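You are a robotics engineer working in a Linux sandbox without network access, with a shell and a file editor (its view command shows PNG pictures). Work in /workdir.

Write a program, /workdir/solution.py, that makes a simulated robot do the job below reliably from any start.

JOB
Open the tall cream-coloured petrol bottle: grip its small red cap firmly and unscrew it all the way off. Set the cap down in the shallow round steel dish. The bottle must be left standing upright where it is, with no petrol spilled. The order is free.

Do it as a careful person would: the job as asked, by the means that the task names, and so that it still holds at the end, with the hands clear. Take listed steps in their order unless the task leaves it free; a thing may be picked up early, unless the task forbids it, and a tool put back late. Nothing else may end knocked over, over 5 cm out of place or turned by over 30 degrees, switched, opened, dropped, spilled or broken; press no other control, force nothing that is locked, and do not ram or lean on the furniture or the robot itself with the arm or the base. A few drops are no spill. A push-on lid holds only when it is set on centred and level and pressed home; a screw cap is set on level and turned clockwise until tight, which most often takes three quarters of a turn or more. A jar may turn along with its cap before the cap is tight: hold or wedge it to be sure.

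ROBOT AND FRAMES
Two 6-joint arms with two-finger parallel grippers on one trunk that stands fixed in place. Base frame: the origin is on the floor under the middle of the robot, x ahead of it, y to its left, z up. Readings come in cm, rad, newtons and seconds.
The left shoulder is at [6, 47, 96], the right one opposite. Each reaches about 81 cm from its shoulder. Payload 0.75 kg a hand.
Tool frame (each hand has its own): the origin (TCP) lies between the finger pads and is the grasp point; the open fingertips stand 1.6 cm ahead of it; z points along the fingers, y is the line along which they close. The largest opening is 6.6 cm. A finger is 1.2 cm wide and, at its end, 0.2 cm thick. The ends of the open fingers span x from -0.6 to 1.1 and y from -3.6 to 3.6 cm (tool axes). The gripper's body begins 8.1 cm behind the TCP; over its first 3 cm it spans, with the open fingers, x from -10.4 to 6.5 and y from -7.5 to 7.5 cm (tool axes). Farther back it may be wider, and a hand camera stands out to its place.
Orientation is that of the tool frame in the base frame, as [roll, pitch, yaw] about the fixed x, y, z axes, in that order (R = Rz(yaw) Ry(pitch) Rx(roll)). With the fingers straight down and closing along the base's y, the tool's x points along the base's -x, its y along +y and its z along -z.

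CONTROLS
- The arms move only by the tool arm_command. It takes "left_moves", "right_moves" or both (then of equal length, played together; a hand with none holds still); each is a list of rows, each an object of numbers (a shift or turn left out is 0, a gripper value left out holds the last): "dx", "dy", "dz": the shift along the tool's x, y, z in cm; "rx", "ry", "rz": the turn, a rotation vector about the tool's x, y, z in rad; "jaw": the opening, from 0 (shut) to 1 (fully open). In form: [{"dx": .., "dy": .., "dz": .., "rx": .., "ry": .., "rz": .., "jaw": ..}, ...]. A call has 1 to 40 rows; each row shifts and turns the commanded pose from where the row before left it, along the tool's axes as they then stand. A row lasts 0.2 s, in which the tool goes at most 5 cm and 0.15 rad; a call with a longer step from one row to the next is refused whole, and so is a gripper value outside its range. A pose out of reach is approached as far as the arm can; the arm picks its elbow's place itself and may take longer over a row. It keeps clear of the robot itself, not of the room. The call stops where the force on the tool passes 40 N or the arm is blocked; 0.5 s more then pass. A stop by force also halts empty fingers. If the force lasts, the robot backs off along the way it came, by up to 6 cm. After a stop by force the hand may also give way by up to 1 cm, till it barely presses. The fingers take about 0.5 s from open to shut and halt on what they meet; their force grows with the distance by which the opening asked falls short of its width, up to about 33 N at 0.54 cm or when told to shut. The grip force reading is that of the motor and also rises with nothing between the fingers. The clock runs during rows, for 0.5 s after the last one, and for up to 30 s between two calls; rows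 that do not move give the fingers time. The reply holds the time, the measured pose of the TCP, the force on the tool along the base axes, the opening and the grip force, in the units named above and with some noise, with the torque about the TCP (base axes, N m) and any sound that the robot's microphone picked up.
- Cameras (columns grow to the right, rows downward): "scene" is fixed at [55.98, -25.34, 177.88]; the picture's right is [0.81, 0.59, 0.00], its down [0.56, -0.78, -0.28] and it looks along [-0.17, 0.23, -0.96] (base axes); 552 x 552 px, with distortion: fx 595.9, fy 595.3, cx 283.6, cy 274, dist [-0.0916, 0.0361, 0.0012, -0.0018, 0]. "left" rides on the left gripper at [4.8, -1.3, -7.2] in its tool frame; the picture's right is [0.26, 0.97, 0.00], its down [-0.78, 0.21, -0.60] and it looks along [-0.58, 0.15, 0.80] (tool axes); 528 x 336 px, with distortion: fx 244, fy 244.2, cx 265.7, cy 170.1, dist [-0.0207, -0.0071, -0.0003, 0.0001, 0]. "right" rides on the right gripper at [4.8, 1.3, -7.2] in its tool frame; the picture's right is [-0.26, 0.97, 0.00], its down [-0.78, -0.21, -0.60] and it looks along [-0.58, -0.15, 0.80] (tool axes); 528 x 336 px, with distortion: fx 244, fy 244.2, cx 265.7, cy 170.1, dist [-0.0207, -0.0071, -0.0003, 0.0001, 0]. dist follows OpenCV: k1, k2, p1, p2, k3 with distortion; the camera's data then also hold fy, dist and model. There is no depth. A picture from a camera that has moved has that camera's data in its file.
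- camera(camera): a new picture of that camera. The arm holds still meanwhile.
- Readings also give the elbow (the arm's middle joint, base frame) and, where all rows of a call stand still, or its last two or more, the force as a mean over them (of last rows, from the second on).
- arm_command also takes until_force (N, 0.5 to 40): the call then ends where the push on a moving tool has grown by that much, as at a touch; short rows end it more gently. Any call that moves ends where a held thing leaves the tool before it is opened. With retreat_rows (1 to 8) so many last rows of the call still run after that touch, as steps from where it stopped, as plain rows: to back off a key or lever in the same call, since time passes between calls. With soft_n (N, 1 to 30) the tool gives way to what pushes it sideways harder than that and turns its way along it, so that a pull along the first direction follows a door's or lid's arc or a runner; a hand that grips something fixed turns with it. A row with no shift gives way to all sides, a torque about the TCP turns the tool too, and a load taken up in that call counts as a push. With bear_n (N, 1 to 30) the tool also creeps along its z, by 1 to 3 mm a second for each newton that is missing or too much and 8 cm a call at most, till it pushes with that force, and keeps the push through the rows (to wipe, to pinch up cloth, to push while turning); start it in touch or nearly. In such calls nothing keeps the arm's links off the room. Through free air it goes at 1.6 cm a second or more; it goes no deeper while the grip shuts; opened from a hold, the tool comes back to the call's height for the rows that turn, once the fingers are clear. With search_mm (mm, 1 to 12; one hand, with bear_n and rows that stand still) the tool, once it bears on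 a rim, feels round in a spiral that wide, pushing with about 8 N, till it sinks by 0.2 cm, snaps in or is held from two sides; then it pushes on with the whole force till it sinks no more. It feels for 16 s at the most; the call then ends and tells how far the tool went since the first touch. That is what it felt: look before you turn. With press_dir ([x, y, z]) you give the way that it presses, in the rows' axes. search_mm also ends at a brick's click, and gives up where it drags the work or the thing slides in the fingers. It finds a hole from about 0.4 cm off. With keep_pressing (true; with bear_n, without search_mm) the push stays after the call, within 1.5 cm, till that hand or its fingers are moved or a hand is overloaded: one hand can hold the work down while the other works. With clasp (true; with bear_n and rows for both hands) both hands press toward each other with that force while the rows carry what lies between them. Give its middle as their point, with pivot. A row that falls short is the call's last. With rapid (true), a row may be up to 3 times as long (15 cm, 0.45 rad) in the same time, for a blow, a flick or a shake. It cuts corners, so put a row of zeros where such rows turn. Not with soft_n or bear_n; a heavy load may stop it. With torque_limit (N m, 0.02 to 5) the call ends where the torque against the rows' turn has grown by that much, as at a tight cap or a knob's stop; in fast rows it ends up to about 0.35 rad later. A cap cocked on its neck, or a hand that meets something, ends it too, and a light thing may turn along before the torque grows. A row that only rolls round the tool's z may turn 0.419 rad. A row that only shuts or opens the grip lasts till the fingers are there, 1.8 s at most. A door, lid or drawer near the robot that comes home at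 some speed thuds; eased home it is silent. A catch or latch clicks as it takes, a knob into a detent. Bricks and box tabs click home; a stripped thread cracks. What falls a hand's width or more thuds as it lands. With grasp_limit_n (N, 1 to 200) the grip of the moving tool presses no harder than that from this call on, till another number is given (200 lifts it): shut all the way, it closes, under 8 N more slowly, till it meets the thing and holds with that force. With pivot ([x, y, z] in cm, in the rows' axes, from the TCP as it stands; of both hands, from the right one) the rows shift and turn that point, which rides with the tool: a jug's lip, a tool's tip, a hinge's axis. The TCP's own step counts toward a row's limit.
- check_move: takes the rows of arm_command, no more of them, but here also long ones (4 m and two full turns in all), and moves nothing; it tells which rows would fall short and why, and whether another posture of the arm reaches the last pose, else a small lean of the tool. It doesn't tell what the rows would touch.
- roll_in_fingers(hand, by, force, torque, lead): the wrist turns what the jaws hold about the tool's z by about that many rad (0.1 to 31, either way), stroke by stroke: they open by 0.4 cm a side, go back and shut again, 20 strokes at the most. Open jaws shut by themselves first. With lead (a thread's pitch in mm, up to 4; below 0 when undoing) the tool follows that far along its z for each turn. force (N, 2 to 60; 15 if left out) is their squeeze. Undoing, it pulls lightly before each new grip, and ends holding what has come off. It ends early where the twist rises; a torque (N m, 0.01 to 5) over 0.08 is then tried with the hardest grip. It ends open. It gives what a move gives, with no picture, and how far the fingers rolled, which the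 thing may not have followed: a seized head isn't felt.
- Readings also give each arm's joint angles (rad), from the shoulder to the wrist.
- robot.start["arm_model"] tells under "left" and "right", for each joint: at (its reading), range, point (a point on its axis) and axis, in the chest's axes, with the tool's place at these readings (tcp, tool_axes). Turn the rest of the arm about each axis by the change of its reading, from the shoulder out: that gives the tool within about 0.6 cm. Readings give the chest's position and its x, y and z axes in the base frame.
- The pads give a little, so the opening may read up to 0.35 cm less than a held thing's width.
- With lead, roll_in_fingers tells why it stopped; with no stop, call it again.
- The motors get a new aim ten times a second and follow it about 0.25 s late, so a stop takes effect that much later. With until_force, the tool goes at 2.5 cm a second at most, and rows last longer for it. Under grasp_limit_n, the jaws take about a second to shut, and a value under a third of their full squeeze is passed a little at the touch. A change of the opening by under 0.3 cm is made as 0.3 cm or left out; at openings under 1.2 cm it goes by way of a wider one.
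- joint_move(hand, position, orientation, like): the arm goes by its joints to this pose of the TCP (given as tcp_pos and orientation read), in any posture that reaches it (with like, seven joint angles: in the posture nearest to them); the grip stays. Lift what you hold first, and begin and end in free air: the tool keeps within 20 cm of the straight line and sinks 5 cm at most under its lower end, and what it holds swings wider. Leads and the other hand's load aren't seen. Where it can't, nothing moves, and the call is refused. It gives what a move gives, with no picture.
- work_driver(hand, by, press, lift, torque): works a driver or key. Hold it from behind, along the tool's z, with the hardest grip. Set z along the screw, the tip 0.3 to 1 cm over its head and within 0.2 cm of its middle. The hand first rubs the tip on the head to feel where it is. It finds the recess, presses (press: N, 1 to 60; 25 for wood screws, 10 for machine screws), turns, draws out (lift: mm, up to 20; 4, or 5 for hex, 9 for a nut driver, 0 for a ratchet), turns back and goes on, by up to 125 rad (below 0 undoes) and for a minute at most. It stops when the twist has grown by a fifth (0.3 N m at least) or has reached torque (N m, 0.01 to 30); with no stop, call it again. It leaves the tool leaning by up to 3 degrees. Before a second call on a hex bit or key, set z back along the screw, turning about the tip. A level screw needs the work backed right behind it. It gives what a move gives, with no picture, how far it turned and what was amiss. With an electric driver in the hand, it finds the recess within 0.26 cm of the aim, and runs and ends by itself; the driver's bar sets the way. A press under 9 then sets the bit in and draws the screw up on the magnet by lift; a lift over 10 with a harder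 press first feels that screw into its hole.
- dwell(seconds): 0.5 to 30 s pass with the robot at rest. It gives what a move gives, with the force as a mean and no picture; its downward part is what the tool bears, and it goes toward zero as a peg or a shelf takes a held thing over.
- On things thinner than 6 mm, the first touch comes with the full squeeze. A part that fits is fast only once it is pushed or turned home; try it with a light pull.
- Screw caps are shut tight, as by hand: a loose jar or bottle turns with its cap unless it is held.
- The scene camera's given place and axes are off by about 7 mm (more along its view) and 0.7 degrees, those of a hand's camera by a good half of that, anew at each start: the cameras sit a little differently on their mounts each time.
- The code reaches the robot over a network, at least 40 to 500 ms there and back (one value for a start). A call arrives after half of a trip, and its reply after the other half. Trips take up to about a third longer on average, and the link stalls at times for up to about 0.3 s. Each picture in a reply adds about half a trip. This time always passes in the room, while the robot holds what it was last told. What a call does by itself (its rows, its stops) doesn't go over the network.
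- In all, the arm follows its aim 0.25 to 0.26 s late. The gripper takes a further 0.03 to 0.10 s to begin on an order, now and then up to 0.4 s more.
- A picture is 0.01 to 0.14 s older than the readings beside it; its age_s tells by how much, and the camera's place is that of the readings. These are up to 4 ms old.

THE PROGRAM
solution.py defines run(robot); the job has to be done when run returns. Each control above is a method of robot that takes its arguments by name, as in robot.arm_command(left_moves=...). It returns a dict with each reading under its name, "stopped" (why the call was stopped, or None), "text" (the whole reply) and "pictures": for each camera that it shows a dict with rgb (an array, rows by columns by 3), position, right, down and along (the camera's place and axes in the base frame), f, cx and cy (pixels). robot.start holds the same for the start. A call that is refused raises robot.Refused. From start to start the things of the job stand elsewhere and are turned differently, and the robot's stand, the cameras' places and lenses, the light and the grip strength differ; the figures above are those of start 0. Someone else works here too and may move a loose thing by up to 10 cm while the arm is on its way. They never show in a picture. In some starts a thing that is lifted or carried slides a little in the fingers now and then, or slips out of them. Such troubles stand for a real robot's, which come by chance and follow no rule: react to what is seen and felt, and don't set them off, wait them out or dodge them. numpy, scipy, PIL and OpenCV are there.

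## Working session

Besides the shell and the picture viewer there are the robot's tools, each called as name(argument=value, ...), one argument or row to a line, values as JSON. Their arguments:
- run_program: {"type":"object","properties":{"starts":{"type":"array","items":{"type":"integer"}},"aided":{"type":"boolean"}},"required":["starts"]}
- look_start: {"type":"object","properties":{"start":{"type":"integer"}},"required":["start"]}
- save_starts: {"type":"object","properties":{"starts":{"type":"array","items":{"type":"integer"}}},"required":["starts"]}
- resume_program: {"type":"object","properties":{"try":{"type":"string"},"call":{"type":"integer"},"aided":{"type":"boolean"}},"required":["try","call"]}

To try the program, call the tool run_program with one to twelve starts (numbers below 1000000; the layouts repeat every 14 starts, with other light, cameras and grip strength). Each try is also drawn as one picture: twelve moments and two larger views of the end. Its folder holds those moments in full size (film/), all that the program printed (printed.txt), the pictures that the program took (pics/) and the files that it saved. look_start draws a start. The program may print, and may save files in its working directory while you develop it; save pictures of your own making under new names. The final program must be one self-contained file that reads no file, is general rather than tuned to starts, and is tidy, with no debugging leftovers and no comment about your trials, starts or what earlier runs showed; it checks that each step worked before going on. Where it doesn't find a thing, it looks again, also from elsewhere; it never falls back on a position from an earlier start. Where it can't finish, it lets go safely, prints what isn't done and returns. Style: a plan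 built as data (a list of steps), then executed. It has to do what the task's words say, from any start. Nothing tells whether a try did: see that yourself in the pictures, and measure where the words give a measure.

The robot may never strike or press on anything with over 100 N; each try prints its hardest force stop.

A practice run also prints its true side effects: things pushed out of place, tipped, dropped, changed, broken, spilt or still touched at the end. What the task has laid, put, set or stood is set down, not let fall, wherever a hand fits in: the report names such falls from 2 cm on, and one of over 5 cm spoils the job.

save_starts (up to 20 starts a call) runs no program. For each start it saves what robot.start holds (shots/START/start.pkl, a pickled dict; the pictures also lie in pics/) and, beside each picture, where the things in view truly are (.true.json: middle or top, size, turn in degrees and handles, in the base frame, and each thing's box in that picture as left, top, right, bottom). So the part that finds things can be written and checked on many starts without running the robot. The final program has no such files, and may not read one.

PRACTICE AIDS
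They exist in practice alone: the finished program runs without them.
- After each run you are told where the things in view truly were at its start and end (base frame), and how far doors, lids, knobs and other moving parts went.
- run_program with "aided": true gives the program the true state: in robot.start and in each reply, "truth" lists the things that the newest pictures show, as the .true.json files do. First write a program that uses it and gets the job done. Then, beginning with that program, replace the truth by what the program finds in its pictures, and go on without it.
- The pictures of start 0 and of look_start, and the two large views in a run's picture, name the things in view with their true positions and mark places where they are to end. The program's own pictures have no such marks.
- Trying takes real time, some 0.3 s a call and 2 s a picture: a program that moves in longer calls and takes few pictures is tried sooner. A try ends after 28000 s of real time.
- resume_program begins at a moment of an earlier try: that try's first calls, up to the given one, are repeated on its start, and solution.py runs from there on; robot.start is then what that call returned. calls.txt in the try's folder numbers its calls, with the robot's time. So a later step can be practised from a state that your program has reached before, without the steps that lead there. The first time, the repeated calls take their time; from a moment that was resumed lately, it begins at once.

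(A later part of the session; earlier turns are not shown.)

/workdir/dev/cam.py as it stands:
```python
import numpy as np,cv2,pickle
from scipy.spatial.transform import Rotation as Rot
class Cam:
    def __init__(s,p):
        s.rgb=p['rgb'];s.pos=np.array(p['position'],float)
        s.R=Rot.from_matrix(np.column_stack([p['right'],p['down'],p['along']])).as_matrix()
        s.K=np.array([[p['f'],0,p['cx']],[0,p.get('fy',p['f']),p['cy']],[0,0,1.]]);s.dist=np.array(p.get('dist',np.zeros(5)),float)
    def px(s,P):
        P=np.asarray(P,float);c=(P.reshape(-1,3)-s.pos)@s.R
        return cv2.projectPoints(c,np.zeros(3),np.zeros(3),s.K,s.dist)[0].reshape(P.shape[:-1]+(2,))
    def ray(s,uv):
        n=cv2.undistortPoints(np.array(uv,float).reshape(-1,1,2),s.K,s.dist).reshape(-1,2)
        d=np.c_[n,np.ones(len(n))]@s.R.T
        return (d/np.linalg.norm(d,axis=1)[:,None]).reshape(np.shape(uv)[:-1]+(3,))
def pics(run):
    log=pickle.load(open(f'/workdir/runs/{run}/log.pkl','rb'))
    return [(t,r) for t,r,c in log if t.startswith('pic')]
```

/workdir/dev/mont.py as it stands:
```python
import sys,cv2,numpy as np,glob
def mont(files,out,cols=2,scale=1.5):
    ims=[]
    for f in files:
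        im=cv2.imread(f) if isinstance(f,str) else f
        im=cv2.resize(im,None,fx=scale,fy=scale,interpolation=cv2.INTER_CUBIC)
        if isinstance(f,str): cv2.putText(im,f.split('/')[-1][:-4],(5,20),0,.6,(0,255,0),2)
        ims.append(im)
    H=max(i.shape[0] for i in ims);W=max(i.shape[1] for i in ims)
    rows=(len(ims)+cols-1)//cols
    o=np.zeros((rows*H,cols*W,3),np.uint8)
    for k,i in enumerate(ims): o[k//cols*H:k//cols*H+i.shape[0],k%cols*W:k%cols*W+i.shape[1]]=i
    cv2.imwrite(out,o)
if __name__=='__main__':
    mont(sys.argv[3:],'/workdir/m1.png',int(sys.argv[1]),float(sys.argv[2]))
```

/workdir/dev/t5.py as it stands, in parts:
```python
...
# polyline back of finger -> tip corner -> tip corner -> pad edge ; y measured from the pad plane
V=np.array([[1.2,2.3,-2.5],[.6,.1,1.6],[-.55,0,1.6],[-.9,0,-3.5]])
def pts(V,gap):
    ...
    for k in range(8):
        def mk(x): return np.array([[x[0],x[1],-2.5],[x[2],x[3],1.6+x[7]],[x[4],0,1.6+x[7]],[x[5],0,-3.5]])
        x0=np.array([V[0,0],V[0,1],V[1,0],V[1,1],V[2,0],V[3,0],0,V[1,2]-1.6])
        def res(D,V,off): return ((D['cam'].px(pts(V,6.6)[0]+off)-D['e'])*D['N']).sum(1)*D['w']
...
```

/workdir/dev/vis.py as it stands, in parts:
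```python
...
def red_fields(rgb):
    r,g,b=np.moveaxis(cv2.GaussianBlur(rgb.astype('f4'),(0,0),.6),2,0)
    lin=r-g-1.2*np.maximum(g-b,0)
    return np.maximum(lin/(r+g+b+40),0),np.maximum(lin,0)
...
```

View /workdir/m1.png

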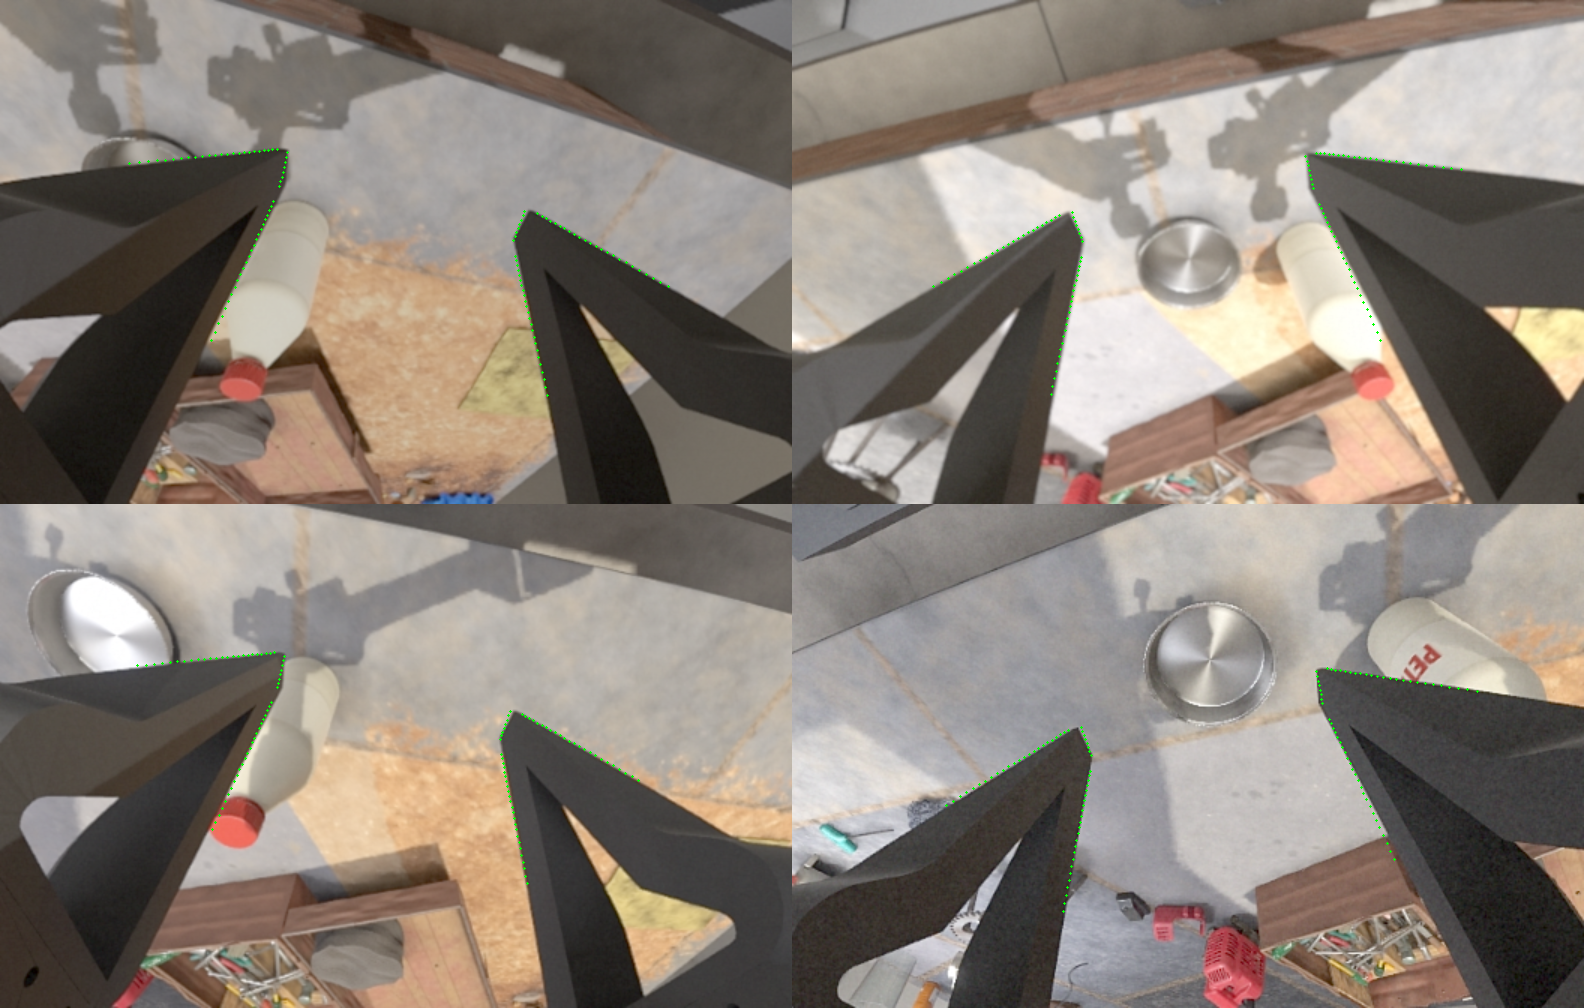

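```bash
cd /workdir/dev; python3 - <<'EOF'
s=open('t5.py').read()
s=s.replace("V=np.array([[1.2,2.3,-2.5],[.6,.1,1.6],[-.55,0,1.6],[-.9,0,-3.5]])","V=np.array([[1.8,1.7,-2.5],[1.06,.0,1.5],[-.13,0,1.5],[-1.2,0.2,-3.5]])")
s=s.replace("[x[4],0,1.6+x[7]],[x[5],0,-3.5]","[x[4],x[8],1.6+x[7]],[x[5],x[6],-3.5]").replace("V[3,0],0,V[1,2]-1.6]","V[3,0],V[3,1],V[1,2]-1.6,V[2,1]]")
open('t5.py','w').write(s)
EOF
python3 t5.py | tail -11
python3 - <<'EOF'
from cam import *
from mont import mont
import json
ims=[]
for i in list(range(14,62,2)):
    s=pickle.load(open(f'../shots/{i}/start.pkl','rb'));cam=Cam(s['pictures']['scene'])
    t={x['name']:x for x in json.load(open(f'../shots/{i}/pics/000_scene.true.json'))['things']}
    c=np.array(t['screw dish']['centre']);k=12
    X,Y=np.meshgrid(np.arange(-11*k,11*k)/k,np.arange(-11*k,11*k)/k)
    uv=cam.px(np.dstack([c[0]-Y,c[1]-X,X*0+82.2])).astype('f4')
    ims.append(cv2.remap(cam.rgb[:,:,::-1],uv[...,0],uv[...,1],cv2.INTER_CUBIC))
mont(ims,'/workdir/m2.png',6,1)
EOF
```

```text
 [-1.625  0.334 -3.5  ]] [ 0.001  0.018 -0.002] [ 0.073 -0.09  -0.043] [-0.073  0.09   0.043] [0.351 0.262 0.372] [1.101 0.645 1.067] 0.4449897380758335 [0.432 0.447 0.477 0.478 0.481 0.481 0.482 0.485]
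[[ 1.734  1.83  -2.5  ]
 [ 1.062 -0.107  1.302]
 [ 0.069 -0.119  1.302]
 [-1.626  0.334 -3.5  ]] [ 0.001  0.017 -0.001] [ 0.073 -0.09  -0.044] [-0.073  0.09   0.044] [0.351 0.263 0.373] [1.1   0.645 1.075] 0.40994935386685927 [0.432 0.447 0.477 0.478 0.481 0.481 0.482 0.484]
(0, 'left') [0.038 0.104 0.112]
(0, 'right') [-0.198  0.056  0.176]
(1, 'left') [-0.163 -0.052  0.55 ]
(1, 'right') [-0.487  0.259  0.031]
(2, 'left') [ 0.454 -0.293 -0.311]
(2, 'right') [-0.546  0.252  0.46 ]
```

View /workdir/m2.png

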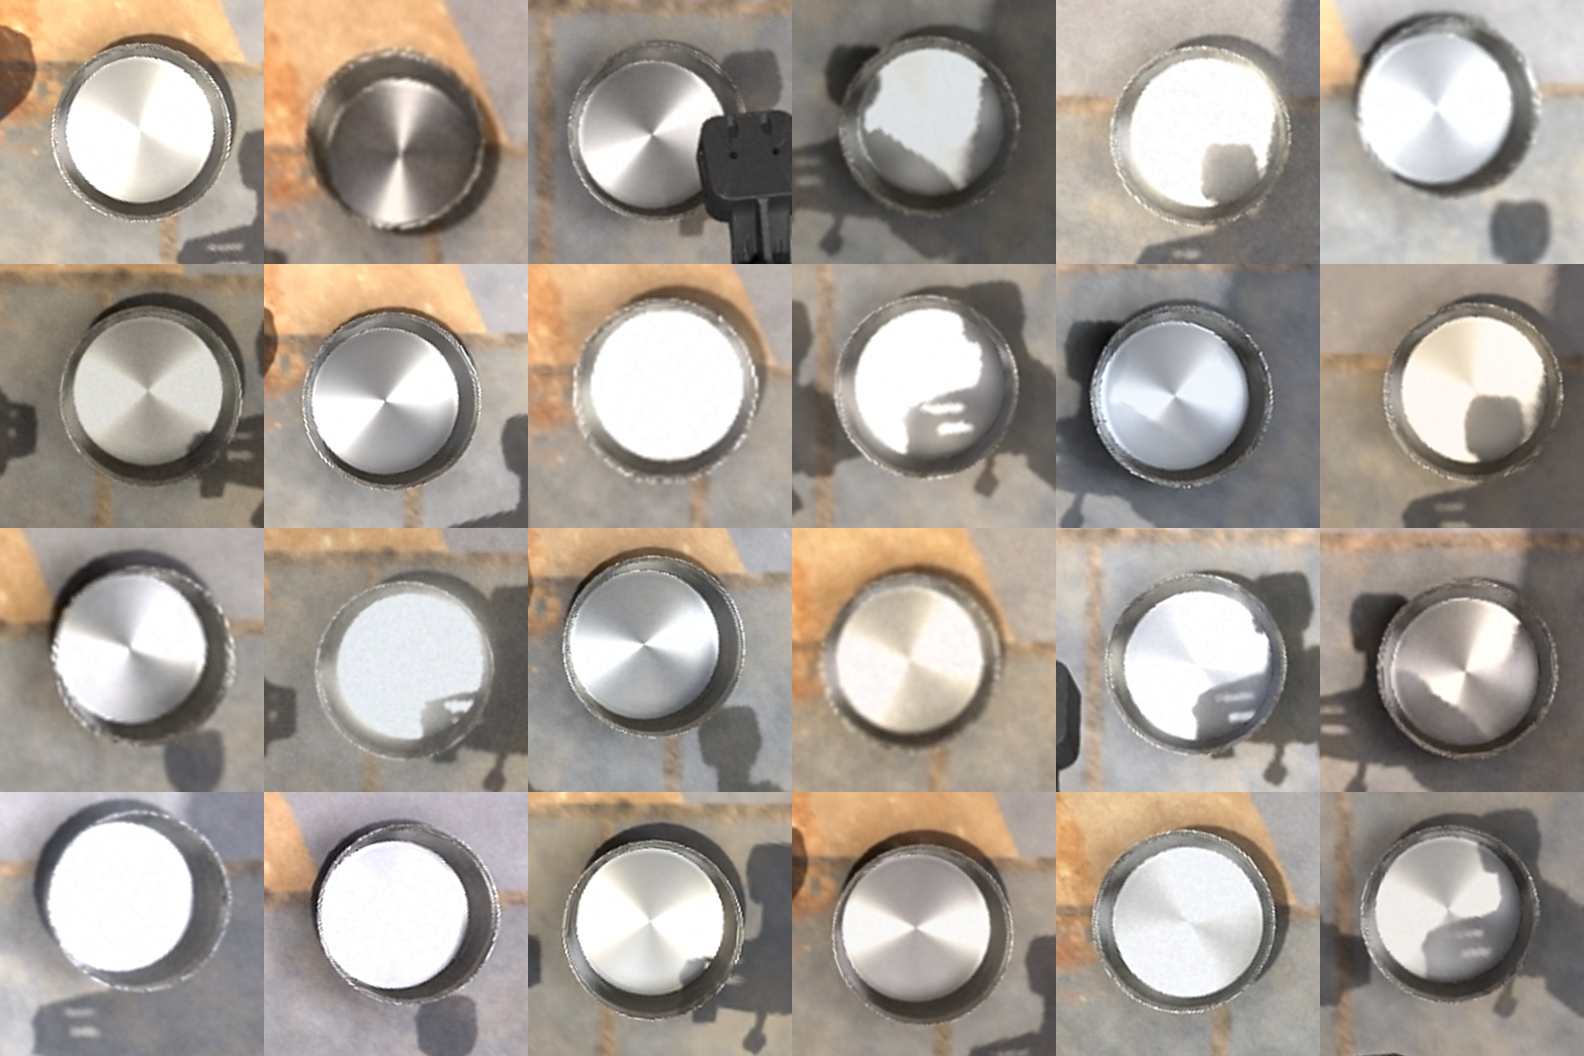

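```bash
cd /workdir/dev; cat > vis2.py <<'EOF'
TABLE=78.;CAP_Z=102.3
class Plan:
    def __init__(s,lo,hi,k):
        s.k=k;s.X,s.Y=np.meshgrid(np.arange(lo[0],hi[0],1/k),np.arange(lo[1],hi[1],1/k))
    def warp(s,cam,img,z):
        P=np.dstack([s.X,s.Y,np.full(s.X.shape,z)]);uv=px(cam,P).astype('f4')
        return cv2.remap(img,uv[...,0],uv[...,1],cv2.INTER_LINEAR,borderMode=cv2.BORDER_CONSTANT,borderValue=np.nan)
    def kernel(s,r0,r1):
        n=int(r1*s.k)+1;x,y=np.meshgrid(np.arange(-n,n+1)/s.k,np.arange(-n,n+1)/s.k);r=np.hypot(x,y);m=((r>=r0)&(r<=r1)).astype('f4')
        return m/m.sum(),np.arctan2(y,x).astype('f4')
    def mean(s,f,r0,r1): return cv2.filter2D(np.nan_to_num(f),-1,s.kernel(r0,r1)[0],borderType=cv2.BORDER_CONSTANT)
    def circle(s,f,r,w,eps):
        gy,gx=(np.nan_to_num(g) for g in np.gradient(cv2.GaussianBlur(f,(0,0),.8)*s.k));n=gx*gx+gy*gy+eps**2;m,a=s.kernel(r-w,r+w)
        return cv2.filter2D((gx*gx-gy*gy)/n,-1,m*np.cos(2*a),borderType=cv2.BORDER_CONSTANT)+cv2.filter2D(2*gx*gy/n,-1,m*np.sin(2*a),borderType=cv2.BORDER_CONSTANT)
    def peaks(s,S,apart):
        i=np.unravel_index(S.argmax(),S.shape);p=np.array([s.X[i],s.Y[i]]);o=S[np.hypot(s.X-p[0],s.Y-p[1])>apart]
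        return p,float(S[i]),float(o.max())
def px(cam,P):
    c=(P-cam.pos)@cam.R;z=np.maximum(c[...,2],1e-3);x=c[...,0]/z;y=c[...,1]/z;r2=np.minimum(x*x+y*y,3)
    k1,k2,p1,p2,k3=cam.dist;g=1+r2*(k1+r2*(k2+r2*k3))
    return np.stack([(x*g+2*p1*x*y+p2*(r2+2*x*x))*cam.K[0,0]+cam.K[0,2],(y*g+p1*(r2+2*y*y)+2*p2*x*y)*cam.K[1,1]+cam.K[1,2]],-1)
def find_dish(cam,lo=(15,-65),hi=(80,50),dz=(0,)):
    G=Plan(lo,hi,4);L=np.log(cam.rgb.astype('f4').mean(2)+15);best=None
    for d in dz:
        S=.5*(G.circle(G.warp(cam,L,TABLE+.3+d),6.25,.3,.15)+G.circle(G.warp(cam,L,TABLE+4.2+d),7.3,.35,.15))
        r=G.peaks(S,5)
        if best is None or r[1]>best[1]:best=r
    return best
def find_bottle(cam,lo=(15,-45),hi=(75,55)):
    G=Plan(lo,hi,5);f,_=red_fields(cam.rgb);red=np.clip((f-.01)/.07,0,1)
    r,g,b=np.moveaxis(cv2.GaussianBlur(cam.rgb.astype('f4'),(0,0),1)+8,2,0)
    cream=(np.clip((1.25-r/g)/.08,0,1)*np.clip((g/b-.98)/.06,0,1)*np.clip((g-45)/25,0,1)).astype('f4')
    R=G.warp(cam,red,CAP_Z+.3)
    S=G.mean(R,0,1.6)*(1-G.mean(R,2.4,3.2))*(.3+G.mean(G.warp(cam,cream,CAP_Z-8),2.5,3.7))*G.circle(G.warp(cam,f,CAP_Z+.3),1.75,.3,.05).clip(0)
    return G.peaks(S,3)
EOF
cat > t6.py <<'EOF'
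from cam import *
import json,time
UP=np.array([0,0,1.]);exec(open('vis.py').read());exec(open('vis2.py').read())
np.set_printoptions(precision=2,suppress=True,linewidth=200)
D=[];B=[]
for i in range(80):
    s=pickle.load(open(f'../shots/{i}/start.pkl','rb'));cam=Cam(s['pictures']['scene'])
    t={x['name']:x for x in json.load(open(f'../shots/{i}/pics/000_scene.true.json'))['things']}
    t0=time.time();p,a,b=find_dish(cam);D.append((i,np.linalg.norm(p-t['screw dish']['centre'][:2]),a,b))
    p,a,b=find_bottle(cam);B.append((i,np.linalg.norm(p-t['lid']['centre'][:2]),a,b))
print(time.time()-t0)
for A in(D,B):
    A=np.array(A);print(A[np.argsort(A[:,2])[:8]]);print('err',np.sort(A[:,1])[-5:],'second',np.sort(A[:,3])[-5:],np.median(A,0))
EOF
python3 t6.py
```

```text
0.1364734172821045
[[74.    0.21  0.44  0.26]
 [31.    0.81  0.44  0.27]
 [79.    0.7   0.46  0.27]
 [23.    0.89  0.49  0.25]
 [65.    1.45  0.51  0.28]
 [39.    1.    0.51  0.22]
 [18.    0.36  0.52  0.27]
 [21.    0.94  0.53  0.26]]
err [1.75 1.83 2.06 2.17 2.18] second [0.4  0.41 0.42 0.42 0.43] [39.5   1.01  0.68  0.26]
[[14.    1.    0.17  0.01]
 [44.    0.72  0.19  0.03]
 [22.    1.6   0.28  0.04]
 [47.    0.51  0.38  0.01]
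 [27.    0.42  0.39  0.02]
 [54.    0.1   0.41  0.01]
 [ 5.    0.86  0.44  0.01]
 [26.    1.36  0.46  0.02]]
err [1.73 1.75 1.81 1.84 2.06] second [0.1  0.11 0.13 0.14 0.15] [39.5   0.81  0.91  0.02]
```

```bash
cd /workdir/dev; cat > t7.py <<'EOF'
from cam import *
import json,time
from mont import mont
UP=np.array([0,0,1.]);exec(open('vis.py').read());exec(open('vis2.py').read())
np.set_printoptions(precision=2,suppress=True,linewidth=200)
D=[];ims=[]
for i in range(80):
    s=pickle.load(open(f'../shots/{i}/start.pkl','rb'));cam=Cam(s['pictures']['scene'])
    G=Plan((15,-65),(80,50),4);L=np.log(cam.rgb.astype('f4').mean(2)+15)
    a=G.circle(G.warp(cam,L,TABLE+.3),6.25,.3,.15);b=G.circle(G.warp(cam,L,TABLE+4.2),7.3,.35,.15)
    S=.5*(a+b);p,s1,s2=G.peaks(S,5);k=np.unravel_index(S.argmax(),S.shape)
    S2=S*(np.hypot(G.X-p[0],G.Y-p[1])>5);k2=np.unravel_index(S2.argmax(),S.shape)
    D.append((i,s1,a[k],b[k],s2,a[k2],b[k2],G.X[k2],G.Y[k2],cam.K[0,0]))
    if i in(14,44,22,47,27,74,31,79):
        t={x['name']:x for x in json.load(open(f'../shots/{i}/pics/000_scene.true.json'))['things']}
        u=cam.px(np.array(t['lid' if i not in(74,31,79) else 'screw dish']['centre'])).astype(int);ims.append(cam.rgb[u[1]-60:u[1]+60,u[0]-60:u[0]+60,::-1].copy())
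D=np.array(D);print(D[np.argsort(D[:,1]-D[:,4])[:10]]);print(D[np.argsort(-D[:,4])[:6]])
mont(ims,'/workdir/m1.png',4,3)
EOF
python3 t7.py
```

```text
[[ 31.     0.44   0.44   0.43   0.27   0.34   0.2   23.75  12.   677.4 ]
 [ 74.     0.44   0.38   0.49   0.26   0.2    0.32  18.75   3.   669.2 ]
 [ 79.     0.46   0.36   0.57   0.27   0.31   0.23  45.25  34.25 399.7 ]
 [ 65.     0.51   0.52   0.49   0.28   0.28   0.28  31.    19.   418.8 ]
 [ 23.     0.49   0.52   0.46   0.25   0.26   0.23  30.25  19.5  416.4 ]
 [ 18.     0.52   0.61   0.43   0.27   0.39   0.15  23.   -25.   671.3 ]
 [ 28.     0.69   0.75   0.62   0.42   0.42   0.43  23.5    2.75 677.4 ]
 [ 21.     0.53   0.5    0.56   0.26   0.18   0.34  30.5   33.   583.7 ]
 [ 16.     0.54   0.52   0.56   0.27   0.32   0.21  30.5   32.75 407.3 ]
 [ 59.     0.72   0.83   0.61   0.43   0.37   0.5   24.25  -2.25 643.8 ]]
[[ 59.     0.72   0.83   0.61   0.43   0.37   0.5   24.25  -2.25 643.8 ]
 [ 28.     0.69   0.75   0.62   0.42   0.42   0.43  23.5    2.75 677.4 ]
 [ 14.     0.75   0.83   0.67   0.42   0.41   0.42  24.25  -4.   622.9 ]
 [ 17.     0.7    0.73   0.67   0.41   0.39   0.42  23.5   -0.25 665.9 ]
 [ 52.     0.8    0.9    0.7    0.4    0.35   0.45  25.    11.5  640.6 ]
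 [  5.     0.71   0.81   0.6    0.4    0.4    0.4   25.     3.   677.4 ]]
```

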